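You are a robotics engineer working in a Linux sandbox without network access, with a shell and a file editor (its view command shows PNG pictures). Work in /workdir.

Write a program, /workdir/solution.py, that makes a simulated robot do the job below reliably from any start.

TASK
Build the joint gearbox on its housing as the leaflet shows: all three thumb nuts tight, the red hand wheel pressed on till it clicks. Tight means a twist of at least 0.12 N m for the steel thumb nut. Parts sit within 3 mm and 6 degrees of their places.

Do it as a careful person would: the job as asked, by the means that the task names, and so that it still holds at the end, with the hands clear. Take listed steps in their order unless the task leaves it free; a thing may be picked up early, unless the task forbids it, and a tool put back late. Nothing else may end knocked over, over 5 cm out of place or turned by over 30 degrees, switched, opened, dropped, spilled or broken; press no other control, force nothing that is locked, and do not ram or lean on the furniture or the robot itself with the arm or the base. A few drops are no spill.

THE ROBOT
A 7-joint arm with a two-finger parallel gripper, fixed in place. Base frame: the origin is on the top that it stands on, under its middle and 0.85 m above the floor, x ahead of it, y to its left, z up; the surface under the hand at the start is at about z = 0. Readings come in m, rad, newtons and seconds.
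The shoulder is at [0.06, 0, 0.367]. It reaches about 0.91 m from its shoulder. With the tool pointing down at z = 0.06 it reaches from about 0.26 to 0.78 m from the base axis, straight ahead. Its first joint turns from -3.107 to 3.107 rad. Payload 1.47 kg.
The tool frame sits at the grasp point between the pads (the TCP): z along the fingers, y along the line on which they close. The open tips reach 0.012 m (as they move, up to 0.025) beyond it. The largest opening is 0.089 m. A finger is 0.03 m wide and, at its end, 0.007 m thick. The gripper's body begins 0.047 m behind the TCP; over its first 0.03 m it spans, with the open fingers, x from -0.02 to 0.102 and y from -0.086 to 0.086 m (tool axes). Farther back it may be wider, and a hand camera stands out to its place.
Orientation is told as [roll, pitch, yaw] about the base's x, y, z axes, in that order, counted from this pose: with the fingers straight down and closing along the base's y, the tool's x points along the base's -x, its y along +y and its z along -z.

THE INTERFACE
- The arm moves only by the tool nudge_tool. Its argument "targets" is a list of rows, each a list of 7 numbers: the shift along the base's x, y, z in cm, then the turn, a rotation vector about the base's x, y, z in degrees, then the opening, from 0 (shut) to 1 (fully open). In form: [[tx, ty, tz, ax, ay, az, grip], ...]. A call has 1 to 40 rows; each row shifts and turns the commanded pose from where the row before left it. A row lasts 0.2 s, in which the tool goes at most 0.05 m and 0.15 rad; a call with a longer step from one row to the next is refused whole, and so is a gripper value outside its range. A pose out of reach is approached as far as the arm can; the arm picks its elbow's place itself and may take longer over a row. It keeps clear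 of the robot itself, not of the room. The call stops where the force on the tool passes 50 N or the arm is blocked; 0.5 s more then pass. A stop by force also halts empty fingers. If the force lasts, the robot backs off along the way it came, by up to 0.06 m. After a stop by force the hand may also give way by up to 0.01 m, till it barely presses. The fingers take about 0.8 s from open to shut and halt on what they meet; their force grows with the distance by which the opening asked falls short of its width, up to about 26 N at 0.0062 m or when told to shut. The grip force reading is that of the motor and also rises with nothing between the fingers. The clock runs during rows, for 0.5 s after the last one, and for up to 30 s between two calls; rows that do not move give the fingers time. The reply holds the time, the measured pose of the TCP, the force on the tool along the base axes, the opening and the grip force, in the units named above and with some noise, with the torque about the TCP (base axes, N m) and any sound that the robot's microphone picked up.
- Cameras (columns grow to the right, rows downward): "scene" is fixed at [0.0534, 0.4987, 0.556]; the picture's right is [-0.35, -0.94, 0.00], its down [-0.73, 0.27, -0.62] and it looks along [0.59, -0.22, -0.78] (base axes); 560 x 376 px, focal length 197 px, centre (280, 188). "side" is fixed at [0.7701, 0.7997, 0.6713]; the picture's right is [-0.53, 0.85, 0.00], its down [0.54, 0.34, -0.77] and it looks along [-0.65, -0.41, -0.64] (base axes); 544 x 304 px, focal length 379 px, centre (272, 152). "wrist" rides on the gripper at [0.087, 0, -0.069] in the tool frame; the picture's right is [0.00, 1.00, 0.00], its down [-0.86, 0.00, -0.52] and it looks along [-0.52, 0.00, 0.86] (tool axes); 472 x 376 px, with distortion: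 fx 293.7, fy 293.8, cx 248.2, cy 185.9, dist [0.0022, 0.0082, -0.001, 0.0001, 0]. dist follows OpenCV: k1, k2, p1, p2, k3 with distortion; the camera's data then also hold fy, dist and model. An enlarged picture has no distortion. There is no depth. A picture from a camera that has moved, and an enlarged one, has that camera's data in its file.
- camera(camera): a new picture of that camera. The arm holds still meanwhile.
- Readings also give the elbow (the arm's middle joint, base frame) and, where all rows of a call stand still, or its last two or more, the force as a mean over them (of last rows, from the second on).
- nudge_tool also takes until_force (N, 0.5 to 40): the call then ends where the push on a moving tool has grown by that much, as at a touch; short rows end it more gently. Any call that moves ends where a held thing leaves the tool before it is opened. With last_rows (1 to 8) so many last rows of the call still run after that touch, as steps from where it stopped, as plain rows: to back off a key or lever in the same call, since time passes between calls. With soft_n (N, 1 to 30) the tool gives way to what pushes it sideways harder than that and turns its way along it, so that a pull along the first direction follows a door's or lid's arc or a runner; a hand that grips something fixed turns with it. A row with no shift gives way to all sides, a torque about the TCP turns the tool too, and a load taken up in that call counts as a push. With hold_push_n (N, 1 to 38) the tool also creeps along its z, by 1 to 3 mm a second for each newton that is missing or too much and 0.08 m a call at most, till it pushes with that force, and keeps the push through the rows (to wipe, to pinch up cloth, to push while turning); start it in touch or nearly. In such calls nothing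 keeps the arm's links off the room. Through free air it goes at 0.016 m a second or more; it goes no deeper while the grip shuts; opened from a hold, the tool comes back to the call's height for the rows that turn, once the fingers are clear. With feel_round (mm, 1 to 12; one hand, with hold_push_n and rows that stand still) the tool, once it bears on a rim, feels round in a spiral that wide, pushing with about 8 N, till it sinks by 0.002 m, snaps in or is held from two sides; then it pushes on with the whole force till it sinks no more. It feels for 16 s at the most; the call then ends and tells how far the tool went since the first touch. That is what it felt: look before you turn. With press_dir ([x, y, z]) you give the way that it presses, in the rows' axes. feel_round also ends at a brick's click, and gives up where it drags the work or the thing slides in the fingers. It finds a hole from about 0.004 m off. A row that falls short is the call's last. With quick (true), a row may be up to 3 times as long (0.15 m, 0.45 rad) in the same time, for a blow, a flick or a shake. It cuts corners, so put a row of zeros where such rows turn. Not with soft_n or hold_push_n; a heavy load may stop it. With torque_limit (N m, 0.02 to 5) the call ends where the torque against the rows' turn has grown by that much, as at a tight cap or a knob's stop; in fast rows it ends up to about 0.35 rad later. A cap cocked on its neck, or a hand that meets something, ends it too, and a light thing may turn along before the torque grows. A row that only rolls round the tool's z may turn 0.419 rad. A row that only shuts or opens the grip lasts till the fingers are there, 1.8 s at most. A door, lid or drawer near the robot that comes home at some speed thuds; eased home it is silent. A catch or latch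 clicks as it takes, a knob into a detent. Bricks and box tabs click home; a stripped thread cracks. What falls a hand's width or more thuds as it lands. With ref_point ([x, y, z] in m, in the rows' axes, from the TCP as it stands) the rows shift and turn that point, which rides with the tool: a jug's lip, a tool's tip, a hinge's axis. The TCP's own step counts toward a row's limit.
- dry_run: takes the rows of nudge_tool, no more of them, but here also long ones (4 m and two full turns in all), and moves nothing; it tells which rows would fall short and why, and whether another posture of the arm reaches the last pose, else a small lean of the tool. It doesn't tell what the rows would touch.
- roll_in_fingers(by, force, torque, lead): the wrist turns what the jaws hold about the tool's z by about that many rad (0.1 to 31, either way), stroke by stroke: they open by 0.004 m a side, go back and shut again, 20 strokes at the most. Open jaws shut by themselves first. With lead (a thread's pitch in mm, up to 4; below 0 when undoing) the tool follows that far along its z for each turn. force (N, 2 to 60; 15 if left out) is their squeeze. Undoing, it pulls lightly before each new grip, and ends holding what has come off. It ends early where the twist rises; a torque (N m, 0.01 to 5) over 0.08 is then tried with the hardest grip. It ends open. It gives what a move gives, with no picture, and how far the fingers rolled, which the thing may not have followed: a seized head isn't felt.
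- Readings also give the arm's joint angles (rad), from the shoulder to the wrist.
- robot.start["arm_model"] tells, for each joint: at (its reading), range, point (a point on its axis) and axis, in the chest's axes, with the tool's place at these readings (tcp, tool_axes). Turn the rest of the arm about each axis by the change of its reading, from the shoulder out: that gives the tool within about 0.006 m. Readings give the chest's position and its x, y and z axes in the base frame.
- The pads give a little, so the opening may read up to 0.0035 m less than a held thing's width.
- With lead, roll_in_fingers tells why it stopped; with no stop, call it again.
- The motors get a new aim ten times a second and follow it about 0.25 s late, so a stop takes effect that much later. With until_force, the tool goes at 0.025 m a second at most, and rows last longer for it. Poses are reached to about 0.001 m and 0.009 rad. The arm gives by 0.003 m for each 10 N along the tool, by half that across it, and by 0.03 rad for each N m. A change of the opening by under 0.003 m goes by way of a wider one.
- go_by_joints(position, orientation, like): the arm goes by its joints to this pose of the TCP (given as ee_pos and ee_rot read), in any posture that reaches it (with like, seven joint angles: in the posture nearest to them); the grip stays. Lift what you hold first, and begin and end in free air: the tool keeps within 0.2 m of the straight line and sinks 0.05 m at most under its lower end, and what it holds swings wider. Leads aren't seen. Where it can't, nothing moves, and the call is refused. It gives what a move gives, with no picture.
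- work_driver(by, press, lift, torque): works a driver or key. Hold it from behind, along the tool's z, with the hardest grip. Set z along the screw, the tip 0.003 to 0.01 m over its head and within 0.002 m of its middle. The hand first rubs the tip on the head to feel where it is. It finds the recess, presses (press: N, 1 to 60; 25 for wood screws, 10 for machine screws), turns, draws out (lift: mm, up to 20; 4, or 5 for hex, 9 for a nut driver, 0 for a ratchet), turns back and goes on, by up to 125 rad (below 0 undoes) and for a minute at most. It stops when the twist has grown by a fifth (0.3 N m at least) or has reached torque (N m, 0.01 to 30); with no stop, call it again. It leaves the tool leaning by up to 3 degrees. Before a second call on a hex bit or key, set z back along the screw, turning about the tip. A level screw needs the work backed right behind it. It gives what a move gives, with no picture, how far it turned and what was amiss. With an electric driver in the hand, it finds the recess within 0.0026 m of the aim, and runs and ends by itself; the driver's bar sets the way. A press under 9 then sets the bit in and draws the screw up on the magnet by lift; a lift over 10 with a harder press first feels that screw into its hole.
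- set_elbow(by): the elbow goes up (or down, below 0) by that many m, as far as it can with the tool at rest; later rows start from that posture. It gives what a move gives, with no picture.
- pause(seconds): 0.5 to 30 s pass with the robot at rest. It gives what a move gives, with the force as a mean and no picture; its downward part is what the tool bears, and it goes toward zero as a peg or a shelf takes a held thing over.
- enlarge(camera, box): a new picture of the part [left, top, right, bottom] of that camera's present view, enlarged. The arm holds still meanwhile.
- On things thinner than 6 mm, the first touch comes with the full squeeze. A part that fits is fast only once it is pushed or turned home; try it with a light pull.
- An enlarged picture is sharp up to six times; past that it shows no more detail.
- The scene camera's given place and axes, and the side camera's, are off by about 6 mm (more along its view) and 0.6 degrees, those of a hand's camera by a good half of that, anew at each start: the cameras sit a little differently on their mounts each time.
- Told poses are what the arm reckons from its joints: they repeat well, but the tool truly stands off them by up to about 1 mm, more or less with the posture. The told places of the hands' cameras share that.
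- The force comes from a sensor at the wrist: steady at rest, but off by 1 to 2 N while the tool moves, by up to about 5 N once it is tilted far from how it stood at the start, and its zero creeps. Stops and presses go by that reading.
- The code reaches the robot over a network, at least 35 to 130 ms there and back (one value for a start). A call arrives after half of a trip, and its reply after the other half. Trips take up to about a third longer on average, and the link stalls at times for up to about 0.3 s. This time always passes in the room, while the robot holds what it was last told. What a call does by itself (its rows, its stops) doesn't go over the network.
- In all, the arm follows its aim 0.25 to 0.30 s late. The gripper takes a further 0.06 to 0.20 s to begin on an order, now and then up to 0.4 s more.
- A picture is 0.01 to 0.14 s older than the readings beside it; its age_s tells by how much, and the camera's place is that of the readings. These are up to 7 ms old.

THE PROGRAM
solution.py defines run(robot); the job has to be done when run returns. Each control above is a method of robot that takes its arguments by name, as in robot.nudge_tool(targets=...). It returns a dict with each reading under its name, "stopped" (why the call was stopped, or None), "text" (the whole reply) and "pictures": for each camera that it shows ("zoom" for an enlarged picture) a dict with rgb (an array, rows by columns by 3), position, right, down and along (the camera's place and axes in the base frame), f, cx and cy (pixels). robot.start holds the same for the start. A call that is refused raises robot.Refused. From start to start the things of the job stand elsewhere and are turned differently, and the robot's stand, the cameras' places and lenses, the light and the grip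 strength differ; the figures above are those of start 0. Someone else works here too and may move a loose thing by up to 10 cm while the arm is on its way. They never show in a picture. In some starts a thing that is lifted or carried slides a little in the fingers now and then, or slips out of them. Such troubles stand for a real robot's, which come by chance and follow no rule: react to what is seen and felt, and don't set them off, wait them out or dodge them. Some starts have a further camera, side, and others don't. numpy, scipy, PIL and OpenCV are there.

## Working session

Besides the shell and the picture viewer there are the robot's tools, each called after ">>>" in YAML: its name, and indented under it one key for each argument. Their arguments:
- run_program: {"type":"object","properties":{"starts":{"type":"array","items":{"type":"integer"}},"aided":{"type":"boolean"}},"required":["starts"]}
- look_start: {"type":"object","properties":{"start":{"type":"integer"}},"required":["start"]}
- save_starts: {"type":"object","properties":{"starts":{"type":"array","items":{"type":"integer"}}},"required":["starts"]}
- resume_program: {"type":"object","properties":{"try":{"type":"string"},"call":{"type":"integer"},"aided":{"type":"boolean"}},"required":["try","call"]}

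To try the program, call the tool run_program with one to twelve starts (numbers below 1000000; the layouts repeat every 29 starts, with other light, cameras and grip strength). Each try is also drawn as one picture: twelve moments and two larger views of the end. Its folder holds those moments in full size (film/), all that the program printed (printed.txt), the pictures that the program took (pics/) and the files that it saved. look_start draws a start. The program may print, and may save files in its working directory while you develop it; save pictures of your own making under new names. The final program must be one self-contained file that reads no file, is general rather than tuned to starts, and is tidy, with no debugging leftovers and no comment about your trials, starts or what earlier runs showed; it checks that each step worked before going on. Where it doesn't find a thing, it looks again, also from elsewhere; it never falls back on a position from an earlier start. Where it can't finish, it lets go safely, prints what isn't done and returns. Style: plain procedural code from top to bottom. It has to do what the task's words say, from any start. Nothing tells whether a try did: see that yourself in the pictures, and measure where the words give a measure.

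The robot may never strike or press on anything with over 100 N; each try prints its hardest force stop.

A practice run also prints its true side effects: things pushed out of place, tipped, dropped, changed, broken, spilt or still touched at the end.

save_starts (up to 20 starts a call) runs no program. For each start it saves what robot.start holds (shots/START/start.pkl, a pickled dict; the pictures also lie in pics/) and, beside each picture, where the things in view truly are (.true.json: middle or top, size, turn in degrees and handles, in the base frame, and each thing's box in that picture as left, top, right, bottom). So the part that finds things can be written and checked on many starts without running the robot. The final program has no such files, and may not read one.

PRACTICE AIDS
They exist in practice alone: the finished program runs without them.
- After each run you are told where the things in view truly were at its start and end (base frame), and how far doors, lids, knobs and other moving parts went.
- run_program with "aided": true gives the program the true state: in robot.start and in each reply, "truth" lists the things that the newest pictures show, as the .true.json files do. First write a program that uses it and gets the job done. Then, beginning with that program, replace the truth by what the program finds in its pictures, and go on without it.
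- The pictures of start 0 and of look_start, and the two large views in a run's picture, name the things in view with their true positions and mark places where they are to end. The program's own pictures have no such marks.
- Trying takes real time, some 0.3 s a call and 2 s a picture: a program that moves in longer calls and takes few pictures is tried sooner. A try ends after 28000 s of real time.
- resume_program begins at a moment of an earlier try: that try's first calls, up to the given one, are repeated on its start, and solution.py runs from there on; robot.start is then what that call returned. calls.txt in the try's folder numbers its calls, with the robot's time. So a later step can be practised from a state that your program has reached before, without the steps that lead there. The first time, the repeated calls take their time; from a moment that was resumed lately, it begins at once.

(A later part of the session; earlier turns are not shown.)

```bash
cd /workdir && cat dev/j_plan.py
```

```text
# ---------------------------------------------------------------- where the parts go

def built(*kinds):
    return [part for part in world["parts"] if part["built"] and part["kind"] in (kinds or COUNTS)]


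def loose(*kinds):
    return [part for part in world["parts"] if not part["built"] and part["kind"] in (kinds or COUNTS)]


def steps_left():
    return [kind for kind in HEIGHTS for _ in range(COUNTS[kind] - len(built(kind)))]


def free_seats(kind):
    """Where parts of a kind have yet to go, as the parts under them stand; the seat nearest to the robot first."""
    housing, under = world["housing"], {part["kind"]: part["pose"] for part in built()}
    if kind in ("roller", "nut"):
        seats = [housing @ pose([x * MM, y * MM, 0]) for x, y in (PINS if kind == "roller" else STUDS)]
    elif kind == "bearing":
        seats = [under["shaft"] @ pose(X * CAM)]
    elif kind == "disc":
        seats = [pose(under["bearing"][:3, 3], housing[:3, :3])]
    elif kind == "flange":  # a little towards the disc, so that its legs clear the rims of the holes
        seats = [pose((0.85 * under["shaft"] + 0.15 * under["disc"])[:3, 3], under["disc"][:3, :3])]
    else:
        seats = [under["shaft"] if kind == "wheel" else housing]
    seats = [pose([*seat[:2, 3], housing[2, 3] + HEIGHTS[kind][2] * MM]) @ spun(heading(seat)) for seat in seats]
    seats = [seat for seat in seats if all(distance(seat, part["pose"]) > 0.01 for part in built(kind))]
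    return sorted(seats, key=lambda seat: np.linalg.norm(seat[:3, 3] - arm["shoulder"]))


def seat_for(part):
    """The free seat that is nearest to a part, turned as much like it as its shape allows."""
    seat = min(free_seats(part["kind"]), key=lambda seat: distance(seat, part["pose"]))
    step = REPEATS.get(part["kind"], 1e-6)
    return seat @ spun(step * np.round(heading(inverse(seat) @ part["pose"]) / step))


def on_seat(part, height=None):
    """Whether a part is on its pin or shaft, at most so far over its seat; or else as far as it may be let go."""
    off = inverse(seat_for(part)) @ part["pose"]
    height = max(release_heights(part["kind"])) + 2.5 * MM if height is None else height
    return (-2.5 * MM < off[2, 3] < height and np.hypot(*off[:2, 3]) < 2.5 * MM
            and angle_between(off[:3, 2], Z) < np.clip(height / radius_of(part["kind"]), 1.5 * DEG, 12 * DEG))


def release_heights(kind):
    """The heights over its seat at which a part may be let go. A roller also slides down its pin by itself."""
    return [(HEIGHTS[kind][1] - HEIGHTS[kind][2]) * MM] + [19 * MM] * (kind == "roller")


def release_poses(part):
    kind = part["kind"]
    if on_seat(part):
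        return np.array([shifted(seat_for(part), Z * release_heights(kind)[0])])
    return np.array([shifted(seat, Z * height) @ spun(spin) for height in release_heights(kind)
                     for seat in free_seats(kind) for spin in np.arange(0, 359 * DEG, REPEATS.get(kind, 15 * DEG))])


def rise_of(kind):
    """How far over the place where it is let go a part is clear of what it goes onto."""
    return (HEIGHTS[kind][0] - HEIGHTS[kind][1] + 11) * MM


# ---------------------------------------------------------------- planning how to take and place a part

def crowding(gap):
    """The cost of a gap round the hand: nothing from 3 mm on, and endless where the hand would touch."""
    return np.where(gap < 0, np.inf, 4 * np.clip(1 - gap / (3 * MM), 0, 1) ** 2)


def way_up(tools):
    """The steepest direction along the pads of each tool pose."""
    return unit(Z - tools[..., :3, 1] * tools[..., 2, 1, None])


def hemmed_in(part):
    return gap_to_map(middle_of(part)[None])[0] < 0.03


def way_back(part, tools):
    """The shift from each tool pose at a part to where the hand hovers; along the fingers if things may overhang."""
    return HOVER * (-tools[..., :3, 2] if hemmed_in(part) else way_up(tools))


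def pose_costs(tools, backs, opening, without=None):
    """What speaks against each tool pose and the straight way back from it, and the posture at the end of that way."""
    costs, joints = np.zeros(len(tools)), np.zeros((len(tools), 7))
    backs, balls = np.broadcast_to(backs, (len(tools), 3)), hand_balls(opening)
    few = balls[(np.abs(balls[:, 0]) == balls[0, 0]) & (balls[:, 2] == balls[0, 2]) | (balls[:, 3] > 20 * MM)]
    for share, some, solve in ((0, few, False), (0, balls[::5], True), (0, balls, False), (0.2, balls[::2], False),
                               (0.55, balls[::2], False), (1, balls[::2], True)):
        live = np.flatnonzero(costs < np.inf)
        if not len(live):
            break
        moved = tools[live]
        moved[:, :3, 3] += share * backs[live]
        costs[live] = np.maximum(costs[live], crowding(gaps(carried(some, moved), without).min(1)))
        live, moved = live[costs[live] < np.inf], moved[costs[live] < np.inf]
        if solve and len(live):
            found, good = postures(moved)
            good &= (forearm_room(found) > 0) & ((share == 0) | (np.abs(found - joints[live]).max(1) < 0.7))
            costs[live[~good]], joints[live] = np.inf, found
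    costs[costs < np.inf] += (1 - room_to_map(tools[costs < np.inf], opening) / 0.035).clip(0)
    awkward = [np.abs(joints[:, 6]) - 2.3, 2 * (0.4 - np.abs(joints[:, 5])), 8 * (joints[:, 3] - 2.85)]
    return costs + np.clip(awkward, 0, None).sum(0), joints


@lru_cache(None)
def holds_on(offset, width, bottom, top):
    """The tool poses, in a part's frame, that bring the pads onto a grip, and what speaks against each."""
    lean, aside, depth = grid(around(48), np.arange(-8, 9) * 1.6 * MM, np.arange(-4, 9) * 1.2 * MM).reshape(-1, 3).T
    middles = np.column_stack([aside, 0 * aside, fingertip(width) - depth])
    tools = np.tile(np.eye(4), (len(lean), 1, 1))
    tools[:, :3, :3] = turn(np.outer(lean, Y)) @ TOOL_DOWN
    tools[:, :3, 3] = [0, offset, (bottom + top) / 2] - np.einsum("nij,nj->ni", tools[:, :3, :3], middles)
    side = middles[:, None] + np.linspace(-0.5, 0.5, 41)[:, None] * (top - bottom) * tools[:, None, 2, :3]
    inset = np.minimum(PAD_HALF - np.abs(side[..., 0]), fingertip(width) - PAD_SETBACK - side[..., 2])
    covered = (inset > 0).mean(1)
    enough = np.minimum(covered * max(1, (top - bottom) / (7 * MM)), 1)
    costs = (3 * (1 - enough) + 0.4 * (1 - covered) + 3 * (1 - inset.max(1) / (3.5 * MM)).clip(0)
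             + 30 * np.abs(aside) + 2 * (width > 0.06))
    good = (enough > 0.5) & (inset.max(1) > 1.5 * MM)
    return tools[good], costs[good]


def ways_round(frames, grip, surcharge=0.0):
    """The ways (tool pose, width, cost) to take a grip from above, for each of the frames that it is given in."""
    holds, costs = holds_on(*grip)
    ways = np.zeros((len(frames), len(holds)), [("tool", float, (4, 4)), ("width", float), ("cost", float)])
    ways["tool"], ways["width"] = np.asarray(frames)[:, None] @ holds, grip[1]
    slant, askew = np.arccos(np.clip(-ways["tool"][..., 2, 2], -1, 1)), np.abs(ways["tool"][..., 2, 1])
    ways["cost"] = costs + 0.6 * slant + 3 * askew + surcharge
    return ways[(slant < STEEPEST) & (askew < 0.45)]


def exact_ways(part):
    """The ways to take a part across its axis, so that it keeps its pose in the fingers."""
    frame = part["pose"]
    level = (world["board"][:3, 1] if abs(frame[2, 2]) > 0.99 else np.cross(Z, frame[:3, 2])) @ frame[:3, :3]
    frames = [frame @ spun(angle) for angle in np.arctan2(-level[0], level[1]) + around(24)]
    ways = np.concatenate([ways_round(frames, tuple(grip)) for grip in SHAPES[part["kind"]]["grips"]])
    if part["kind"] == "flange":  # one of its legs had best face the hand camera
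        ways["cost"] += 2 * np.prod(ways["tool"][:, :3, 0] @ frame[:3, :2], 1) ** 2
    return ways


def rough_ways(part):
    """The ways to take a part by its middle from any side, in which it may swivel as the fingers close."""
    rims, ways = apply(part["pose"], rim_points(part["kind"])), []
    for angle in heading(world["board"]) + around(24):
        frame = pose(middle_of(part), turn(Z * angle))
        across = apply(inverse(frame), rims)[:, 1]
        skew = abs(np.sin(2 * angle_between(frame[:3, 1], part["pose"][:3, 2])))
        ways.append(ways_round([frame @ pose(Y * (across.min() + across.max()) / 2)],
                               (0, round(np.ptp(across), 3), -MM, MM), 0.7 + 0.7 * skew))
    return np.concatenate(ways)


def best_goal(part, hold, width, goals, rise, start):
    """The goal that a part held in this way is best brought to, the first ones by choice: cost, pose, posture above."""
    best = (np.inf, None, None)
    for first in range(0, len(goals), 72):
        some = goals[first:first + 72]
        if first / len(goals) + 0.3 < best[0]:
            tools = some @ inverse(hold)
            costs, joints = pose_costs(tools, Z * rise, width + PLAY, part)
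            costs = np.maximum(costs, crowding(gaps(carried(hand_balls(width)[::3], tools), part).min(1)))
            costs += 0.03 * np.abs(joints - start).sum(1) + (first + np.arange(len(some))) // 24 * 24 / len(goals)
            if costs.min() < best[0]:
                best = (costs.min(), some[costs.argmin()], joints[costs.argmin()])
    return best


def upright_tilts(kind):
    return 0, SETTLING_TILTS.get(kind, 0) * DEG


def resting_tilt(lean, tilts):
    """The tilt, within a range, at which to set down a part whose axis leans by so much from the fingers'."""
    return np.clip(lean - 60 * DEG, *tilts)


def best_way(part, ways, play, goals_for, rise, tilts=(0, 0)):
    """The best of the ways to take a part that lets it reach one of the goals for its hold; its cost may be endless."""
    lean = np.arccos(np.clip(-ways["tool"][:, :3, 2] @ part["pose"][:3, 2], -1, 1))
    slant = np.abs(lean - resting_tilt(lean, tilts))
    ways = ways.copy()
    ways["cost"] += 0.6 * slant + 0.5 * slant ** 2
    for failed in world["failed ways"]:
        ways["cost"] += 2 * np.exp(-((ways["tool"] - failed)[:, :3] ** 2 * [4, 4, 4, 2000]).sum((1, 2)))
    ways = ways[slant < STEEPEST]
    ways = ways[np.argsort(ways["cost"])]
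    best, tried, hits = {"cost": np.inf}, set(), 0
    for batch in np.split(ways, np.cumsum(np.minimum(50 * 2 ** np.arange(40), 3000))):
        if not len(batch) or batch["cost"][0] + 0.4 > best["cost"] or hits > 10:
            break
        joints = np.zeros((len(batch), 7))
        for width in np.unique(batch["width"]):
            alike = batch["width"] == width
            tools = batch["tool"][alike]
            costs, joints[alike] = pose_costs(tools, way_back(part, tools), width + play)
            tools[:, :3, 3] += way_back(part, tools)
            costs += 2 * out_of_sight(part, tools)
            batch["cost"][alike] += costs + 0.03 * np.abs(joints[alike] - arm["joints"]).sum(1)
        enough = hits + 3
        for k in np.argsort(batch["cost"]):
            tool, width, cost = batch[k]
            if cost + 0.2 >= best["cost"] or hits == enough:
                break
            hold = inverse(tool) @ part["pose"]
            likeness = (width, *hold[:3, 0 if part["kind"] in REPEATS else 2:].round(4).ravel())
            if likeness not in tried:
                tried.add(likeness)
                cost += best_goal(part, hold, width, goals_for(hold), rise, joints[k])[0]
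                hits += cost < np.inf
                if cost < best["cost"]:
                    best = {"cost": cost, "tool": tool, "hold": hold, "width": width, "joints": joints[k],
                            "opening": width + max(play, 3 * MM), "back": way_back(part, tool)}
    return best


def free_spots(part):
    """A few places on open ground within easy reach where a part can be set down, the best first."""
    spots = apply(world["board"], grid(np.arange(-0.19, 0.11, 0.01), np.arange(-0.3, 0.301, 0.01), [0]).reshape(-1, 3))
    spots[:, 2] = level_under(spots)
    size = max(radius_of(part["kind"]), height_of(part["kind"]) / 2)
    spots = spots[(level_under(spots[:, None] + (size + 0.012) * radial(around(8))) == spots[:, 2:]).all(1)]
    radii = np.linspace(0, size + 0.05, 14)
    probes = spots[:, None, None] + radii[:, None, None] * radial(around(24)) + Z * 4 * MM
    blocked = gaps(np.pad(probes, ((0, 0),) * 3 + ((0, 1),)), part) < 3.9 * MM
    open_radius = np.cumprod(~blocked.any(2), 1).mean(1) * radii[-1]
    reach = np.linalg.norm((spots - arm["shoulder"])[:, :2], axis=1)
    merit = (open_radius + spots[:, 2] - 0.2 * (np.abs(reach - 0.46) - 0.09).clip(0)
             - 0.02 * np.linalg.norm(spots - part["pose"][:3, 3], axis=1))
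    merit[open_radius < size + 0.012] = -np.inf
    chosen = []
    while len(chosen) < 6 and merit.max() > -np.inf:
        chosen.append(spots[merit.argmax()])
        merit[np.linalg.norm(spots - chosen[-1], axis=1) < 0.07] = -np.inf
    return chosen


def resting_poses(kind, hold, spots, tilts):
    """The poses in which a part held in this way touches down on the spots, tilted within a range."""
    hanging = TOOL_DOWN @ hold[:3, :3]
    lean = angle_between(hanging[:, 2], Z)
    axis = unit(np.cross(hanging[:, 2], Z) + 1e-9 * Y)
    frame = pose(axes=turn(axis * (lean - resting_tilt(lean, tilts))) @ hanging) @ pose(-Z * height_of(kind) / 2)
    frame = shifted(frame, -Z * apply(frame, rim_points(kind))[:, 2].min())
    turned = [spun(angle) @ frame for angle in around(24)]
    return np.array([shifted(frame, spot) for spot in spots for frame in turned])


def plan_move(part, plays, seating=True):
    """The best way to take a part to its seat or, at a surcharge, to open ground, upright or on its side; or None."""
    kind, ways, best = part["kind"], exact_ways(part), {"cost": np.inf}
    detour = 3 + 4 * part["detours"]
    options = [(0, None)] * seating + [(detour, upright_tilts(kind))] + [(detour + 1.5, LYING)] * (kind not in FLAT)
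    for tighter, play in enumerate(plays):
        for surcharge, tilts in options:
            surcharge += 2 * tighter
            if best["cost"] < surcharge + 1:
                break
            if tilts is None:
                goals = release_poses(part)
                way = best_way(part, ways, play, lambda hold: goals, rise_of(kind))
            else:
                spots = free_spots(part)
                more = np.concatenate([ways, rough_ways(part)]) if tilts == LYING and kind != "shaft" else ways
                way = best_way(part, more, play, lambda hold: resting_poses(kind, hold, spots, tilts), HOVER, tilts)
            if way["cost"] + surcharge < best["cost"]:
                best = {**way, "cost": way["cost"] + surcharge, "tilts": tilts}
    return best if best["cost"] < np.inf else None


def pushing_poses(part, track):
    """The poses from which the shut fingers can sweep a part along the x of a frame in its middle, and their costs."""
    tips = hand_balls(0)[hand_balls(0)[:, 2] > fingertip(0) - 10 * MM, :3]
    rims = apply(inverse(track) @ part["pose"], rim_points(part["kind"]))
    tools, misses = [], []
    for quarter, lean in grid(around(4), np.arange(-60, 61, 4) * DEG).reshape(-1, 2):
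        axes = turn(X * lean) @ turn(Z * quarter) @ TOOL_DOWN
        points = tips @ axes.T
        corner = [points[:, 0].max(), *points[points[:, 2].argmin(), 1:]]
        shifts = grid([rims[:, 0].min() / MM - 2], np.arange(-16, 17), np.arange(-4, 4)).reshape(-1, 3) * MM - corner
        miss = np.linalg.norm(((points + shifts[:, None]) / rims.max(0))[..., 1:], axis=-1).min(1)
        tools += [track @ pose(shift, axes) for shift in shifts[miss < 0.7]]
        misses += list(miss[miss < 0.7])
    return np.array(tools), 6 * np.array(misses) ** 2


def plan_push(part):
    """The best way to sweep a part with the shut fingers to where it is easier to take, or None."""
    best = {"cost": np.inf}
    for angle in heading(world["board"]) + around(4):
        along = radial(angle)
        tools, misses = pushing_poses(part, pose(middle_of(part), turn(Z * angle)))
        costs, joints = pose_costs(tools, Z * HOVER, 0)
        for step in range(1, 17):
            keep, shift = np.argsort(costs + misses)[:250], along * step / 100
            tools, costs, misses, joints = tools[keep], costs[keep], misses[keep], joints[keep]
            costs = np.maximum(costs, pose_costs(pose(shift) @ tools, Z * HOVER, 0, part)[0])
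            k = (costs + misses).argmin()
            cost = costs[k] + misses[k] + 0.1 * step
            if cost + 1 >= best["cost"] or gaps(np.r_[middle_of(part) + shift, 0][None], part)[0] < MM:
                break
            if step % 3 == 1 and step > 1:
                part["pose"] = shifted(part["pose"], shift)
                hopeless = {"cost": 10 + 25 * np.linalg.norm(middle_of(part) - arm["shoulder"])}
                cost += (plan_move(part, [PLAY], False) or hopeless)["cost"]
                if os.environ.get("V"): print("     ", along.round(1), step, "%.1f %.1f %.1f" % (costs[k], misses[k], cost))  # DEV
                part["pose"] = shifted(part["pose"], -shift)
                if cost < best["cost"]:
                    best = {"cost": cost, "tool": tools[k], "joints": joints[k], "push": shift}
    return best if best["cost"] < np.inf else None


def plan_next(kind):
    """The part to move next for a step, and the way to do it: one of its kind, or else one that is in their way."""
    parts = sorted(loose(kind), key=lambda part: distance(part["pose"], world["housing"]) - 0.1 * part["pose"][2, 2]
                   + 0.2 * part["missed"])
    middles = np.array([middle_of(part) for part in parts])
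    others = [(gap_to_part(other, middles).min(), other) for other in loose() if other["kind"] != kind]
    near = parts + [other for gap, other in others if gap < 0.04]
    farther = [other for gap, other in others
               if 0.04 < gap < 0.13 and not level_under(middle_of(other)) and not other["detours"]]
    # The map errs on the safe side and the hand stops at a touch, so the mapped things may be taken to be smaller.
    for some, plays, shrinkage in ((near, [PLAY, PLAY / 2], 0), (near + farther, [PLAY / 2], 1.5), (near, [], 1.5),
                                   (near, [PLAY / 2, 0.8 * MM], 3), (near, [], 3)):
        for part in some:
            world["free"] += shrinkage * MM
            stuck = not plays or part["missed"] and hemmed_in(part)
            way = stuck and plan_push(part) or plan_move(part, plays, part["kind"] == kind)
            world["free"] -= shrinkage * MM
            if way:
                return part, way
    return None, None
```

```bash
cd /workdir && cat dev/l_hand.py dev/z_dev.py
```

```text
# ---------------------------------------------------------------- close looks

def span_of(kind):
    return 1.15 * np.hypot(2 * radius_of(kind), height_of(kind)) + 0.012


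def edges_among(thing):
    """The function that tells which edges of a thing show past the things round it."""
    return edges_for(thing["kind"], [other for other in world["fixed"][:1] + world["parts"]
                                     if other is not thing and distance(other["pose"], thing["pose"]) < 0.13])


def best_fit(part, starts, view, slack, slack_axes=np.eye(3)):
    """Fits a part to a view from several poses, the first by choice. Returns the best fit and its score."""
    fits = [fit(edges_among(part), start, [view], np.array([2.5, 1.5, 1, 0.6, 0.5]) * MM, slack, slack_axes,
                Z * height_of(part["kind"]) / 2) for start in starts]
    return max(fits, key=lambda entry: entry[1] + 0.03 * (entry is fits[0]))


def leg_evidence(flange, frame, view, angles):
    """How well the flange's thin, shiny legs show in a view, for a pose of it turned by each of the angles."""
    tones, evidence = np.sqrt(cv2.GaussianBlur(view["rgb"].astype(np.float32).mean(2), (0, 0), 0.7) + 4), []
    for angle in angles:
        edges = edges_among(flange)(frame @ spun(angle), view)
        edges[:, 2] = edges[:, 2].clip(MM)  # their ends are chamfered
        _, pixels, normals, _ = edge_pixels(view, frame @ spun(angle), edges[edges[:, 2] < 17.5 * MM])
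        evidence.append(0)
        if len(pixels):
            places = pixels[:, None] + np.array([-3.6, -1.2, 1.2, 3.6])[:, None] * normals[:, None]
            sideways = normals[:, None, ::-1] * [1, -1]
            profile = np.mean([sample(tones, places + k * sideways) for k in range(-3, 4)], 0)
            evidence[-1] = (np.minimum(np.abs(profile @ [1, -3, 3, -1]) / 1.2, 1) - 0.2).sum() / np.sqrt(len(pixels))
    return np.array(evidence)


def turned_by_legs(flange, frame, view, most):
    """A pose of the flange, turned by at most so much to where its legs show clearly in a view."""
    angles = np.arange(-most, most + 0.1 * DEG, 0.5 * DEG)
    evidence = leg_evidence(flange, frame, view, angles)
    if "robot" in arm: log("  legs %.1f %.1f" % (evidence.max(), angles[evidence.argmax()] / DEG))  # DEV
    return frame @ spun(angles[evidence.argmax()]) if evidence.max() > 2.5 else frame


def sight_legs(flange):
    """Looks under the flange from two sides, to see how it is turned."""
    middle, angles, evidence = middle_of(flange), np.arange(-45, 45, 0.5) * DEG, []
    inward = world["housing"][:3, 3] - middle
    for side in radial(np.arctan2(inward[1], inward[0]) + np.array([20, -20, 60, -60, 110, -110, 180]) * DEG):
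        for _ in viewpoints([middle + 0.19 * side + Z * 0.18], -unit(side + Z)):
            view = close_up(middle, span_of("flange"))
            found, score = best_fit(flange, [flange["pose"]], view, LEVEL)
            if score > 0.5:
                found = found @ spun(heading(inverse(found) @ flange["pose"]))
                evidence.append(leg_evidence(flange, found, view, angles))
                log("  legs %.1f %.1f side %.2f" % (evidence[-1].max(), angles[evidence[-1].argmax()] / DEG, score))  # DEV
            snap("side_flange", view, [(edges_among(flange), found)])  # DEV
        if len(evidence) == 2:
            break
    if evidence:
        flange["pose"] = flange["pose"] @ spun(angles[sum(evidence).argmax()])


def look_closely(part):
    """Corrects the pose of a loose part from where the hand hovers. Tells whether the part may be there."""
    if out_of_sight(part, arm["tool"][None])[0]:
        return True
    kind, frame = part["kind"], part["pose"]
    view = close_up(middle_of(part), span_of(kind))
    tilt = 1e-5 if abs(frame[2, 2]) > 0.9999 else 2 * DEG
    starts = [frame] + [shifted(frame, shift) for shift in 3 * MM * radial(around(6))]
    found, score = best_fit(part, starts, view, [5 * MM, 5 * MM, 1e-6, tilt, tilt, 10 * DEG])
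    colour = 1 if kind in GREY else colour_overlap(kind, found, [cut_out(view, kind, middle_of(part))])
    log(" close", kind, "%.2f %.2f" % (score, colour), (found - frame)[:3, 3] * 1e3, twist_between(frame, found) / DEG)  # DEV
    snap("close_" + kind, view, [(edges_among(part), found)])  # DEV
    if score < 0.5 or colour < 0.4 and score < 0.75:
        return False
    if kind == "flange":
        found = turned_by_legs(part, found, view, 45 * DEG)
    part["pose"] = right_way_round(kind, found, [view]) if kind == "wheel" else found
    return True


def measure_hold():
    """Looks how the part sits between the fingers, where it may have slid. Tells whether it could be made out."""
    if not holding():
        return False
    part = arm["held"]
    view = close_up(middle_of(part), span_of(part["kind"]) + 8 * MM)
    up, across = way_up(arm["tool"]), arm["tool"][:3, 1]
    pinch = apply(arm["tool"], Z * (fingertip(arm["width"]) - 5 * MM))
    starts = [pose(pinch - up * slide * MM, turn(across * swivel * DEG)) @ shifted(part["pose"], -pinch)
              for swivel in (0, -12, 12) for slide in (0, -4, 4, 8, 12)]
    found, score = best_fit(part, starts, view, [0.3 * MM, 0.3 * MM, 1.5 * MM, 1 * DEG, 4 * DEG, 2 * DEG],
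                            np.column_stack([np.cross(across, up), across, up]))
    log(" hold", part["kind"], "%.2f" % score, (middle_of({**part, "pose": found}) - middle_of(part)) @ np.column_stack([np.cross(across, up), across, up]) * 1e3, twist_between(part["pose"], found) @ np.column_stack([np.cross(across, up), across, up]) / DEG, "w %.1f" % (arm["width"] * 1e3))  # DEV
    snap("hold_" + part["kind"], view, [(edges_among(part), found)])  # DEV
    if part["kind"] == "flange":
        found = found @ spun(heading(inverse(found) @ part["pose"]))
        if (found - world["housing"])[2, 3] > 0.04:
            found = turned_by_legs(part, found, view, 5 * DEG)
    if score > 0.5:
        part["pose"], arm["hold"] = found, inverse(arm["tool"]) @ found
    return score > 0.5


def refit(part, view):
    """Corrects where a part stands on the housing, within its play."""
    found, score = best_fit(part, [part["pose"]], view, [MM, MM, 1e-6, 1e-6, 1e-6, 5 * DEG])
    if score > 0.5:
        part["pose"] = found


def sight_housing():
    """Measures the housing and what is on it from here, since the arm errs a little differently in each posture."""
    known = world["housing"]
    view = close_up(apply(known, Z * 0.02), 0.15)
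    edges = []
    for thing in world["fixed"][:1] + built("roller", "ring"):
        own, local = edges_among(thing)(thing["pose"], view), inverse(known) @ thing["pose"]
        edges.append(np.hstack([apply(local, own[:, :3]), own[:, 3:] @ local[:3, :3].T]))
    found, score = fit(lambda *_: np.vstack(edges), known, [view], np.array([3, 2, 1.2, 0.8, 0.5, 0.5]) * MM,
                       [2 * MM, 2 * MM, 0.5 * MM, 1e-6, 1e-6, 0.5 * DEG])
    if score > 0.5:
        for thing in world["fixed"][:1] + built():
            thing["pose"] = found @ inverse(known) @ thing["pose"]
        world["housing"] = found
        if all(distance(flange["pose"], found) > 0.07 for flange in built("flange") + loose("flange")):
            for part in built("shaft", "bearing", "disc"):
                refit(part, view)
    log("  sight %.2f" % score, (found - known)[:3, 3] * 1e3, "z %.1f yaw %.2f" % (found[2, 3] * 1e3, heading(found) / DEG), *["%s %s %.1f" % (p["kind"][0], (inverse(found) @ p["pose"])[:2, 3] * 1e3, misfit(p) if p["kind"] == "disc" else heading(inverse(found) @ p["pose"]) / DEG) for p in built("shaft", "bearing", "disc")])  # DEV
    snap("sight", view, [(lambda *_: np.vstack(edges), found)] + [(edges_among(p), p["pose"]) for p in built("shaft", "bearing", "disc")])  # DEV
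    return view


def inspect(part):
    """Looks, from other sides too if need be, how a part sits over its seat. Tells whether it is there."""
    for wrist in (None, -1.5, 1.5):
        if wrist is None or stand_over(seat_for(part)[:3, 3] * [1, 1, 0] + Z * 0.15, wrist):
            sight_housing()
            seat = pose(seat_for(part)[:3, 3]) @ spun(heading(part["pose"]))
            view = close_up(apply(seat, Z * (height_of(part["kind"]) / 2 + 6 * MM)), span_of(part["kind"]) + 0.012)
            found, score = best_fit(part, [shifted(seat, Z * height * MM) for height in range(0, 22, 3)], view,
                                    [0.3 * MM, 0.3 * MM, 3 * MM, 1 * DEG, 1 * DEG, 10 * DEG])
            log(" seat", part["kind"], "%.2f" % score, (found - seat)[:3, 3] * 1e3, twist_between(seat, found) / DEG, "misfit %.1f" % (misfit({**part, "pose": found}) * (part["kind"] == "disc")))  # DEV
            snap("seat_" + part["kind"], view, [(edges_among(part), found)])  # DEV
            if score > 0.58:
                part["pose"] = found
                return True
    return False


def find_dropped(part):
    """Finds a part that has left the hand before its time; it may have fallen onto its seat."""
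    due = part["kind"] == steps_left()[0]
    if not (due and np.hypot(*(part["pose"] - seat_for(part))[:2, 3]) < 0.01 and inspect(part)):
        find_again(part)


def misfit(disc):
    """How far the disc is in the rollers' way; one is as much as may be."""
    lobes = apply(inverse(world["housing"]) @ disc["pose"], rim(0, 0, DISC_RADIUS, 0.01, 720)[:, :3])[:, :2] / MM
    return (7.6 - cKDTree(lobes).query(PINS)[0].min()) / 0.65


def cam_angle(shaft):
    """Looks how far the shaft's cam is turned from the way that the leaflet shows. Returns None if it doesn't show."""
    view = close_up(apply(shaft["pose"], Z * 0.024), 0.052)
    light = cv2.GaussianBlur(view["rgb"].astype(np.float32), (0, 0), 0.7) ** 2 / 2000
    view["tones"] = light[..., :1] - light[..., 1:] / 2  # the edges of bright red things count most
    found, score = best_spin("shaft", shaft["pose"], [view], [MM, MM, 1e-6, 0.5 * DEG, 0.5 * DEG, 30 * DEG])
    log("  cam %.1f %.2f" % (heading(inverse(world["housing"]) @ found) / DEG, score), (inverse(world["housing"]) @ found)[:2, 3] * 1e3, found[:2, 2] / DEG)  # DEV
    snap("cam", view, [(edges_for("shaft"), found)])  # DEV
    if score < 0.4:
        return None
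    shaft["pose"] = pose(found[:3, 3]) @ spun(heading(found))
    return heading(inverse(world["housing"]) @ found)


# ---------------------------------------------------------------- handling a part

def stand_over(place, wrist):
    """Takes the hand, pointing down, to a place, with its wrist near an angle. Tells whether it got there."""
    tools = np.array([pose(place, turn(Z * angle) @ TOOL_DOWN) for angle in around(36)])
    costs, joints = pose_costs(tools, 0 * Z, arm["width"])
    best = (costs + 3 * np.abs(joints[:, 6] - wrist)).argmin()
    return costs[best] < np.inf and travel(tools[best], joints[best]) and glide(tools[best])


def holding():
    """Whether a part is between the fingers; its pose is brought up to date."""
    if arm["held"]:
        arm["held"]["pose"] = arm["tool"] @ arm["hold"]
        if arm["width"] < 5 * MM:
            arm["held"] = None
    return bool(arm["held"])


def let_go(rise=HOVER):
    """Opens the fingers a little and draws them up."""
    holding()
    arm["held"] = None
    set_fingers(max(arm["opening"], min(arm["width"] + PLAY, FULL_OPENING)))
    glide(shifted(arm["aim"], max(rise, HOVER) * way_up(arm["aim"])), speed=0.08, rest=1)


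def take(part, way):
    """Goes to a part and closes the fingers on it. Tells whether the hand has it."""
    planned, back = part["pose"], way["back"]
    world["failed ways"].append(way["tool"])
    set_fingers(way["opening"])
    if not (travel(shifted(way["tool"], back), way["joints"]) and glide(shifted(way["tool"], back))):
        return False
    if not look_closely(part):
        world["doubts"].append(planned)
        find_again(part)
        return False
    tool, leeway = part["pose"] @ inverse(way["hold"]), 6 * MM if part["replanned"] else 2.5 * MM
    if (np.linalg.norm(apply(tool - way["tool"], Z * 0.02)) > leeway
            or np.linalg.norm(twist_between(tool, way["tool"])) > 40 * leeway):
        world["failed ways"].pop()
        part["replanned"] = True
        return False
    down = glide(shifted(tool, back)) and feel_to(tool)
    if down:
        set_fingers(0, rest=1)
    log(" grip %.1f of %.1f" % (arm["width"] * 1e3, way["width"] * 1e3), arm["force"], (arm["tool"] - tool)[:3, 3] * 1e3)  # DEV
    least = 8 * MM if way["tilts"] == LYING else way["width"] - 4.5 * MM
    if not (down and least < arm["width"] < way["width"] + 2.5 * MM):
        set_fingers(way["opening"])
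        glide(shifted(tool, 2 * back), speed=0.08)
        part["missed"] = True
        find_again(part)
        return False
    arm["held"], arm["hold"] = part, inverse(arm["tool"]) @ part["pose"]
    arm["hold"][1, 3] = way["hold"][1, 3]
    world["failed ways"].pop()
    return True


def lift(back=Z * HOVER):
    """Draws the held part back; or, if it is over the housing, up off the pins and the shaft."""
    local = inverse(world["housing"]) @ arm["tool"] @ arm["hold"]
    if np.hypot(*local[:2, 3]) < FLOOR_RADIUS:
        back = Z * max(0.064 - local[2, 3], 0)
    glide(shifted(arm["aim"], back), speed=0.06)


def carry(goals, rise):
    """Brings the held part over the best of the goals, and returns that goal, or None."""
    for _ in range(3):
        if holding():
            cost, goal, joints = best_goal(arm["held"], arm["hold"], arm["width"], goals, rise, arm["joints"])
            if cost == np.inf:
                log("  no goal")  # DEV
                break
            above = shifted(goal @ inverse(arm["hold"]), Z * rise)
            if travel(above, joints) and glide(above) and holding():
                return goal
            goals = goals[np.abs(goals - goal).max((1, 2)) > 1e-9]
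    return None


def set_down(part, tilts):
    """Sets the held part down on open ground, or else right under the hand."""
    kind = part["kind"]
    spots = [spot + Z * 4 * MM for spot in free_spots(part)]  # if the part has slid, the fingers may touch down first
    goal = carry(resting_poses(kind, arm["hold"], spots, tilts), HOVER - 4 * MM)
    if goal is not None:
        if glide(shifted(arm["aim"], -Z * (HOVER - 0.01)), until_force=6):
            glide(shifted(arm["aim"], -Z * 0.016), speed=0.008, until_force=3)
    elif holding():
        glide(shifted(arm["aim"], -Z * arm["aim"][2, 3]), speed=0.02, until_force=4)
    let_go()
    part["detours"] += 1
    if goal is None:
        find_dropped(part)
    elif tilts == LYING:
        find_again(part, 0.07)
    else:
        place = part["pose"][:3, 3]
        part["pose"] = pose([*place[:2], level_under(place)], turn_onto(goal[:3, 2], Z) @ goal[:3, :3])


def lower(part, seat, height):
    """Lowers the held part to a height over its seat, or till it meets something. Returns how high it is then."""
    outward = unit((seat - world["housing"])[:3, 3] * [1, 1, 0])
    seated = seat @ inverse(arm["hold"])

    def tool_at(level):
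        return shifted(seated, Z * level + outward * MM * np.interp(level / MM, *SWERVES.get(part["kind"], ([0], [0]))))

    level = (arm["tool"] @ arm["hold"] - seat)[2, 3]
    glide(tool_at(level))
    levels = np.linspace(level, height - 0.5 * MM, int(abs(level - height) / (2.2 * MM)) + 2)
    if not send([tool_at(level) for level in levels[1:]], until_force=8) and holding():
        arm["aim"] = tool_at((arm["tool"] - seated)[2, 3])
    log("  over %.1f" % ((arm["tool"] - seated)[2, 3] * 1e3), (arm["tool"] - seated)[:2, 3] * 1e3, arm["force"])  # DEV
    return (arm["tool"] - seated)[2, 3]


def put_on(part, height):
    """Brings the held part down to a height over its seat, feeling for the way where it catches. Tells if it did."""
    enough, planned = max(release_heights(part["kind"])) + 2 * MM, arm["hold"]
    for feeling in (0, 2, 3):
        if not measure_hold() or angle_between(planned[:3, 2], arm["hold"][:3, 2]) > 20 * DEG:
            return False
        sight_housing()
        seat = seat_for(part)
        level = lower(part, seat, height)
        if part["kind"] == "flange" and level < 12 * MM:  # its legs stand on the disc, unless they have found the holes
            for angle in np.array([1.5, -1.5, 3, -3]) * (1 + feeling) * DEG:
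                if level > enough and holding():
                    glide(shifted(arm["aim"], Z * 3 * MM))
                    level = lower(part, seat @ spun(angle), height)
        elif level > enough and feeling and holding():
            glide(arm["aim"], hold_push_n=8, feel_round=feeling, press_dir=[0, 0, -1])
            level = (arm["tool"] @ arm["hold"] - seat)[2, 3]
            glide(shifted(arm["aim"], Z * 1.5 * MM))
            log("  felt %.1f" % (level * 1e3))  # DEV
        if level < enough + 2 * MM * (feeling > 0):
            return holding()
        glide(shifted(arm["aim"], Z * 6 * MM), speed=0.04, rest=1)
    return False


def true_up(disc):
    """Shifts and turns the held disc on its seat till it is seen to leave room for all the rollers."""
    for attempt in range(12):
        view = sight_housing()
        disc["pose"] = pose([*middle_of(disc)[:2], world["housing"][2, 3]]) @ spun(heading(disc["pose"]))
        refit(disc, view)
        built("bearing")[0]["pose"] = disc["pose"]
        home = pose(apply(world["housing"], X * CAM), seat_for(disc)[:3, :3])
        log("  true up %.2f" % misfit(disc), (disc["pose"] - home)[:2, 3] * 1e3, twist_between(home, disc["pose"])[2:] / DEG, arm["force"])  # DEV
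        if misfit(disc) < 0.4 + 0.04 * attempt:
            break
        glide(part_way(disc["pose"], home, 0.5 if attempt else 0.9) @ inverse(disc["pose"]) @ arm["aim"], rest=1)


def set_cam(shaft):
    """Turns the shaft by its top till its cam points the way that the leaflet shows. Tells whether it does."""
    width = SHAPES["shaft"]["grips"][0, 1]
    hold = pose(Z * (height_of("shaft") + fingertip(width) - 0.012), turn(Z * np.pi) @ TOOL_DOWN)
    above = shifted(world["housing"] @ hold, Z * 0.025)
    set_fingers(width + 2 * PLAY)
    if not stand_over(above[:3, 3], postures([above])[0][0, 6]):
        return False
    above, angle = arm["aim"], None
    sight_housing()
    for _ in range(9):
        tool = pose(shaft["pose"][:3, 3] + hold[:3, 3], above[:3, :3])
        angle = cam_angle(shaft) if glide(tool, rest=1, until_force=8) else None
        if angle is None or abs(angle) < 2.5 * DEG:
            break
        set_fingers(0, rest=1)
        glide(tool @ spun(0.85 * np.clip(angle, -1, 1)), rest=1)
        set_fingers(width + 2 * PLAY)
    glide(above, speed=0.08, rest=1)
    return angle is not None and abs(angle) < 5 * DEG


def screw_down(nut):
    """Turns a nut down its stud, stroke by stroke. Tells whether it came tight."""
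    width = 2 * radius_of("nut")
    reach = fingertip(width) + 4.5 * MM
    set_fingers(width + 8 * MM)
    if not stand_over(nut["pose"][:3, 3] + Z * (reach + 0.022), -2.75):
        return False
    height, idle, tight = (nut["pose"] - seat_for(nut))[2, 3], [], False
    sight_housing()
    seat = seat_for(nut)

    def tool_at(level):
        return pose(seat[:3, 3] + Z * (reach + max(level, 0)), turn_onto(arm["aim"][:3, 2], -Z) @ arm["aim"][:3, :3])

    if glide(tool_at(height + 0.014)) and glide(tool_at(height), until_force=8):
        for stroke in range(int(height / (0.85 * MM)) + 4):
            if stroke:
                arm["opening"], tool = width + 8 * MM, tool_at(height - stroke * 0.9 * MM)
                back = np.linspace(0, 2.85 + min(arm["joints"][6], 2.8), 15)
                send([arm["aim"], *(tool @ spun(-angle) for angle in back)])
            idle.append(arm["twist"])
            arm["opening"], tool = 0, shifted(arm["aim"], -Z * 1.1 * MM)
            free = send([arm["aim"], *(tool @ spun(0.4 * row) for row in range(15))], torque_limit=0.15)
            twists = [arm["twist"] - np.mean(idle)]
            while (not free or twists[0] > 0.08) and len(twists) < 7 and not tight:
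                glide(arm["aim"] @ spun(0.06))
                twists.append(arm["twist"] - np.mean(idle))
                tight = len(twists) > 3 and np.mean(twists[-3:]) > TIGHT
            log("  stroke", stroke, "z %.1f j %.2f w %.1f" % ((arm["tool"] - seat)[2, 3] * 1e3 - reach * 1e3, arm["joints"][6], arm["width"] * 1e3), np.array(twists), arm["force"])  # DEV
            if tight:
                break
    set_fingers(width + 8 * MM)
    glide(shifted(arm["aim"], Z * HOVER), speed=0.08, rest=1)
    return tight


def clicked():
    return any("snap" in sound or "click" in sound for sound in arm["sounds"])


def press_home(wheel):
    """Presses the wheel on with the shut fingers, harder each time. Tells whether it has clicked."""
    if clicked():
        return True
    set_fingers(0)
    if stand_over(apply(wheel["pose"], Z * height_of("wheel")) + Z * (fingertip(0) + 0.012), arm["joints"][6]):
        above = arm["aim"]
        for force in (22, 30, 40):
            if not clicked():
                glide(shifted(above, -Z * 0.03), speed=0.006, until_force=force)
                glide(above, speed=0.05)
        glide(shifted(above, Z * 0.02))
    set_fingers(0.05, rest=1)
    return clicked()


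# ---------------------------------------------------------------- the job

def accept(part):
    """Checks a part that was put on, makes it fast if it has to be, and counts it as built if it sits as it should."""
    kind = part["kind"]
    fasten = {"nut": screw_down, "wheel": press_home}.get(kind)
    seen, fast = inspect(part), not fasten
    if seen and fasten and on_seat(part):
        fast = fasten(part)
        seen = inspect(part)
    if not seen:
        find_again(part)
    elif fast and on_seat(part, 1.8 * MM) and (kind != "disc" or misfit(part) < 1):
        seat = seat_for(part)
        level = pose([*middle_of(part)[:2], seat[2, 3]]) @ spun(heading(part["pose"]))
        part.update(built=True, pose=seat if COUNTS[kind] > 1 else level)


def sweep(part, way):
    """Pushes a part along with the shut fingers, and finds it again."""
    log("PUSH", apply(inverse(world["board"]), middle_of(part)) * 1e3, part["kind"], "%.0f,%.0f cost %.1f" % (*(way["push"] @ world["board"][:3, :2] * 1e3), way["cost"]))  # DEV
    above = shifted(way["tool"], Z * HOVER)
    set_fingers(0)
    if travel(above, way["joints"]) and glide(above):
        if feel_to(way["tool"]):
            feel_to(shifted(way["tool"], way["push"]))
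            part["pose"] = shifted(part["pose"], (arm["tool"] - way["tool"])[:3, 3])
            glide(shifted(arm["aim"], -3 * MM * unit(way["push"])))
        glide(shifted(arm["aim"], Z * HOVER), speed=0.08)
    part["missed"] = False
    find_again(part)


def move(part, way):
    """Takes a part in a planned way to its seat, or to open ground."""
    kind = part["kind"]
    log(kind.upper(), apply(inverse(world["board"]), middle_of(part)) * 1e3, "tilt %.0f" % (angle_between(part["pose"][:3, 2], Z) / DEG), "STAGE %.0f" % (way["tilts"][1] / DEG) if way["tilts"] else "", "lean %.0f slant %.0f cost %.1f" % (angle_between(way["hold"][:3, 2], -Z) / DEG, angle_between(way["tool"][:3, 2], -Z) / DEG, way["cost"]))  # DEV
    if not take(part, way):
        return
    arm["sounds"] = []
    goal = None if way["tilts"] else release_poses(part)[0]
    if way["tilts"] or not on_seat(part):
        lift(way["back"])
        if holding() and not way["tilts"]:
            goal = carry(release_poses(part), rise_of(kind))
    if goal is not None and put_on(part, (goal - seat_for(part))[2, 3]):
        if kind == "disc":
            true_up(part)
        let_go(rise_of(kind))
        accept(part)
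    elif holding():
        if goal is not None:
            lift()
        set_down(part, way["tilts"] or upright_tilts(kind))
    else:
        log("  SLIPPED", middle_of(part) * 1e3)  # DEV
        let_go()
        find_dropped(part)


def work_on(kind):
    """Makes one attempt at bringing a part of a kind to its place, or nearer to it."""
    keep_state(kind)  # DEV
    waiting = next((part for part in loose(kind) if on_seat(part)), None)
    if waiting and kind != "disc":
        if stand_over(waiting["pose"][:3, 3] * [1, 1, 0] + Z * 0.14, arm["joints"][6]):
            accept(waiting)
        if kind in ("nut", "wheel") or not any(part is waiting for part in loose(kind)):
            return
    if not loose(kind) and not search(kind):
        return
    if kind in ("bearing", "flange") and distance(loose(kind)[0]["pose"], world["housing"]) > 0.09:
        world["cam is set"] = set_cam(built("shaft")[0])
        if kind == "flange":
            sight_legs(loose(kind)[0])
    part, way = plan_next(kind)
    if part is None:
        log("NO PLAN", kind, [middle_of(p) for p in loose(kind)])  # DEV
        world["doubts"].append(loose(kind)[0]["pose"])
        find_again(loose(kind)[0], 0.08)
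        return
    (sweep if "push" in way else move)(part, way)
    if kind == "roller" and any(on_seat(roller) for roller in loose(kind)):  # it hangs on the disc's rim
        built("disc")[0]["built"] = False


def build():
    """Goes through the leaflet's steps, till all are done or one has failed again and again."""
    fewest, failures = len(steps_left()), 0
    while steps_left() and failures < 20:
        try:
            work_on(steps_left()[0])
        except arm["robot"].Refused as refusal:
            print("A move was refused:", refusal)
            if holding():
                set_down(arm["held"], upright_tilts(arm["held"]["kind"]))
        failures = 0 if len(steps_left()) < fewest else failures + 1
        fewest = min(fewest, len(steps_left()))


def run(robot):
    robot = Counting(robot)  # DEV
    arm.update(robot=robot, model=robot.start["arm_model"], chest=np.array(robot.start["chest position"]), sounds=[],
               lens=as_view(robot.start["pictures"]["wrist"]), correction=np.eye(4), opening=FULL_OPENING, held=None)
    world.update({"parts": [], "failed ways": [], "doubts": [], "cam is set": False})
    note(robot.start)
    arm["mount"] = inverse(arm["tool"]) @ arm["lens"]["camera"]
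    arm["shoulder"] = forward(arm["joints"])[1][0, 0]
    if survey() or survey():
        build()
    glide(shifted(arm["aim"], Z * 0.06))
    keep_state("end")  # DEV
    undone = steps_left() + ["the cam's direction"] * (not world["cam is set"])
    print("Not done: " + ", ".join(undone) if undone else "The gearbox is built.")


import os, sys  # DEV
T0 = time.time()  # DEV
def log(*a):  # DEV
    np.set_printoptions(suppress=True, precision=2, linewidth=250)  # DEV
    with open('log.txt', 'a') as f: print('%d|%d' % (getattr(arm['robot'], 'n', 0), time.time() - T0), *a, file=f)  # DEV
def extra(r):  # DEV
    known = ('clock', 'ee_pos', 'ee_rot', 'ft_force', 'torque:', 'grip_width', 'grip_force', 'joint angles', 'elbow', 'chest', 'mean force')  # DEV
    return ' / '.join(l for l in r['text'].splitlines() if l.strip() and not l.startswith(known))[:420]  # DEV
def pack(v):  # DEV
    v = {k: x for k, x in v.items() if k != 'tones'}  # DEV
    v['rgb'] = cv2.imencode('.png', v['rgb'])[1]  # DEV
    if 'plain' in v: v['plain'] = pack(v['plain'])  # DEV
    return v  # DEV
def snap(tag, v, items):  # DEV
    im = cv2.resize(np.ascontiguousarray(v['rgb'][..., ::-1]), None, fx=1.5, fy=1.5, interpolation=cv2.INTER_CUBIC)  # DEV
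    for (e, f), col in zip(items, [(0, 255, 0), (255, 0, 255), (255, 255, 0)] * 9):  # DEV
        for p in (edge_pixels(v, f, e(f, v))[1] + .5) * 1.5 - .5: cv2.circle(im, (int(p[0] * 8), int(p[1] * 8)), 6, col, -1, cv2.LINE_AA, 3)  # DEV
    name = 's%04d_%s' % (getattr(arm['robot'], 'n', 0), tag)  # DEV
    cv2.imwrite(name + '.jpg', im)  # DEV
    with open('snaps.pkl', 'ab') as f: pickle.dump((name, pack(v), [f for _, f in items]), f)  # DEV
def keep_state(tag):  # DEV
    with open('states.pkl', 'ab') as f: pickle.dump((getattr(arm['robot'], 'n', 0), tag, {k: v for k, v in world.items() if k not in ('free', 'rough', 'fine', 'tried')}, {k: v for k, v in arm.items() if k not in ('robot', 'lens')}), f)  # DEV
class Counting:  # DEV
    def __init__(s, r): s.r, s.n, s.start, s.Refused = r, 0, r.start, r.Refused  # DEV
    def __getattr__(s, k):  # DEV
        s.n += 1  # DEV
        def call(**kw):  # DEV
            r = getattr(s.r, k)(**kw)  # DEV
            try:  # DEV
                if r.get('truth') and r.get('pictures'):  # DEV
                    with open('truth.pkl', 'ab') as f: pickle.dump((s.n, r['truth']), f)  # DEV
            except Exception: pass  # DEV
            return r  # DEV
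        return call  # DEV
_work_on = work_on  # DEV
def work_on(kind):  # DEV
    import traceback  # DEV
    try: _work_on(kind)  # DEV
    except Exception:  # DEV
        log('EXCEPTION', traceback.format_exc()[-1500:])  # DEV
        if os.environ.get('STRICT'): raise  # DEV
        if holding(): set_down(arm['held'], upright_tilts(arm['held']['kind']))  # DEV
```

```bash
cd /workdir && ls runs/017_start146/pics | grep png | sed -n '215,300p' | tr '\n' ' '; cat mont.py
```

```text
174_wrist.png 179_zoom.png 189_zoom.png 190_zoom.png 196_zoom.png 197_zoom.png 201_zoom.png 204_zoom.png 210_zoom.png 219_zoom.png 220_zoom.png 226_zoom.png 227_zoom.png 231_zoom.png 240_zoom.png 241_zoom.png 245_zoom.png 248_zoom.png 249_zoom.png 253_zoom.png 258_zoom.png 259_zoom.png 262_zoom.png 264_zoom.png 266_zoom.png 268_zoom.png 271_zoom.png 272_zoom.png 278_zoom.png 285_zoom.png 286_zoom.png 292_zoom.png 293_zoom.png 298_zoom.png 307_zoom.png 308_zoom.png 314_zoom.png 315_zoom.png 320_zoom.png 329_zoom.png 330_zoom.png 335_zoom.png 336_zoom.png 340_zoom.png 348_zoom.png 349_zoom.png 354_zoom.png 355_zoom.png 360_zoom.png 367_zoom.png 368_zoom.png 374_zoom.png 375_zoom.png 379_zoom.png 387_zoom.png 388_zoom.png 393_zoom.png 394_zoom.png 398_zoom.png 406_zoom.png 407_zoom.png 412_zoom.png 413_zoom.png 417_zoom.png 425_zoom.png 426_zoom.png 431_zoom.png 432_zoom.png 436_zoom.png 450_wrist.png 451_zoom.png 452_zoom.png 455_wrist.png 456_zoom.png 457_zoom.png 460_wrist.png 461_zoom.png 462_zoom.png 465_wrist.png 466_zoom.png 467_zoom.png 472_zoom.png 480_zoom.png 481_zoom.png 487_zoom.png 488_zoom.png import sys,cv2,numpy as np
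# mont.py out cols scale files...
out=sys.argv[1]; cols=int(sys.argv[2]); sc=float(sys.argv[3]); fs=sys.argv[4:]
ims=[cv2.imread(f) for f in fs]
ims=[cv2.resize(i,None,fx=sc,fy=sc,interpolation=cv2.INTER_CUBIC if sc>1 else cv2.INTER_AREA) for i in ims]
h=max(i.shape[0] for i in ims); w=max(i.shape[1] for i in ims)
rows=(len(ims)+cols-1)//cols
M=np.zeros((rows*h,cols*w,3),np.uint8)
for k,i in enumerate(ims):
    r,c=divmod(k,cols); M[r*h:r*h+i.shape[0],c*w:c*w+i.shape[1]]=i
    p=fs[k].split('/'); t=(p[-3][:14]+' ' if len(p)>2 else '')+p[-1][:-4]
    cv2.putText(M,t,(c*w+3,r*h+12),0,0.4,(0,0,0),3);cv2.putText(M,t,(c*w+3,r*h+12),0,0.4,(0,255,255),1)
cv2.imwrite(out,M)
```

```bash
cd /workdir && python3 - <<'E'
import os,re
L=[l.split() for l in open('runs/017_start146/calls.txt')]
# zooms that are alone (close looks)
n={int(l[0]):l[-1] for l in L if l and l[0].isdigit()}
single=[k for k in n if n[k]=='enlarge' and n.get(k-1)=='nudge_tool' and n.get(k+1)=='nudge_tool' and k>560]
print(single)
fs=['runs/017_start146/pics/%03d_zoom.png'%k for k in single]
print([os.path.exists(f) for f in fs])
os.system('python3 mont.py /tmp/m.png 6 0.45 '+' '.join(f for f in fs if os.path.exists(f)))
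E
```

```text
[561, 595, 629, 663, 697, 731, 765, 799, 833, 867, 901, 935, 969, 1003, 1037, 1071, 1105, 1139, 1173, 1207]
[True, False, False, True, True, True, False, False, False, False, True, True, True, False, False, False, False, False, False, False]
```

View /tmp/m.png

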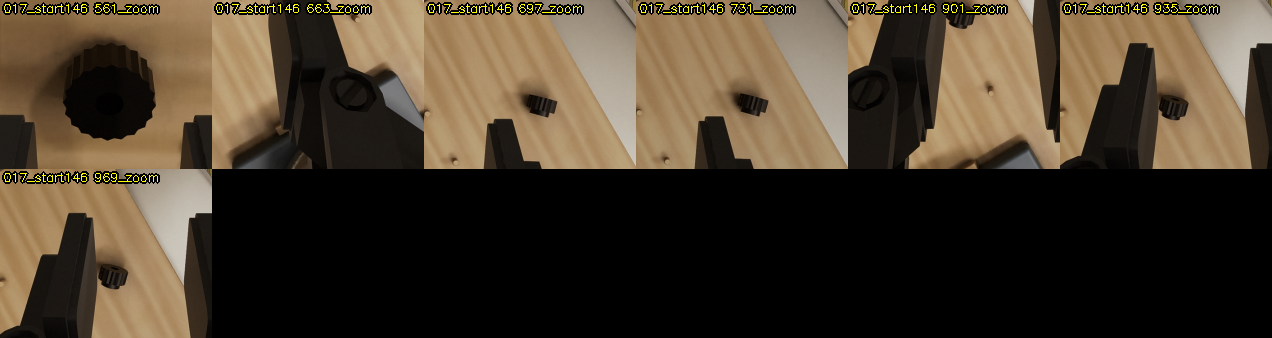

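```bash
cd /workdir && python3 - <<'E'
import os,re,glob
fs=sorted(glob.glob('runs/017_start146/pics/*.png'),key=lambda f:int(os.path.basename(f).split('_')[0]))
num={int(os.path.basename(f).split('_')[0]):f for f in fs}
single=[k for k in num if k>470 and k-1 not in num and k+1 not in num]
print(single, max(num))
os.system('python3 mont.py /tmp/m.png 7 0.45 '+' '.join(num[k] for k in single))
E
```

```text
[472, 493, 513, 532, 561, 579, 607, 642, 658, 677, 712, 747, 781, 816, 851, 886, 920, 955, 990, 1024, 1059, 1093, 1128, 1163, 1197, 1232, 1266] 1296
```

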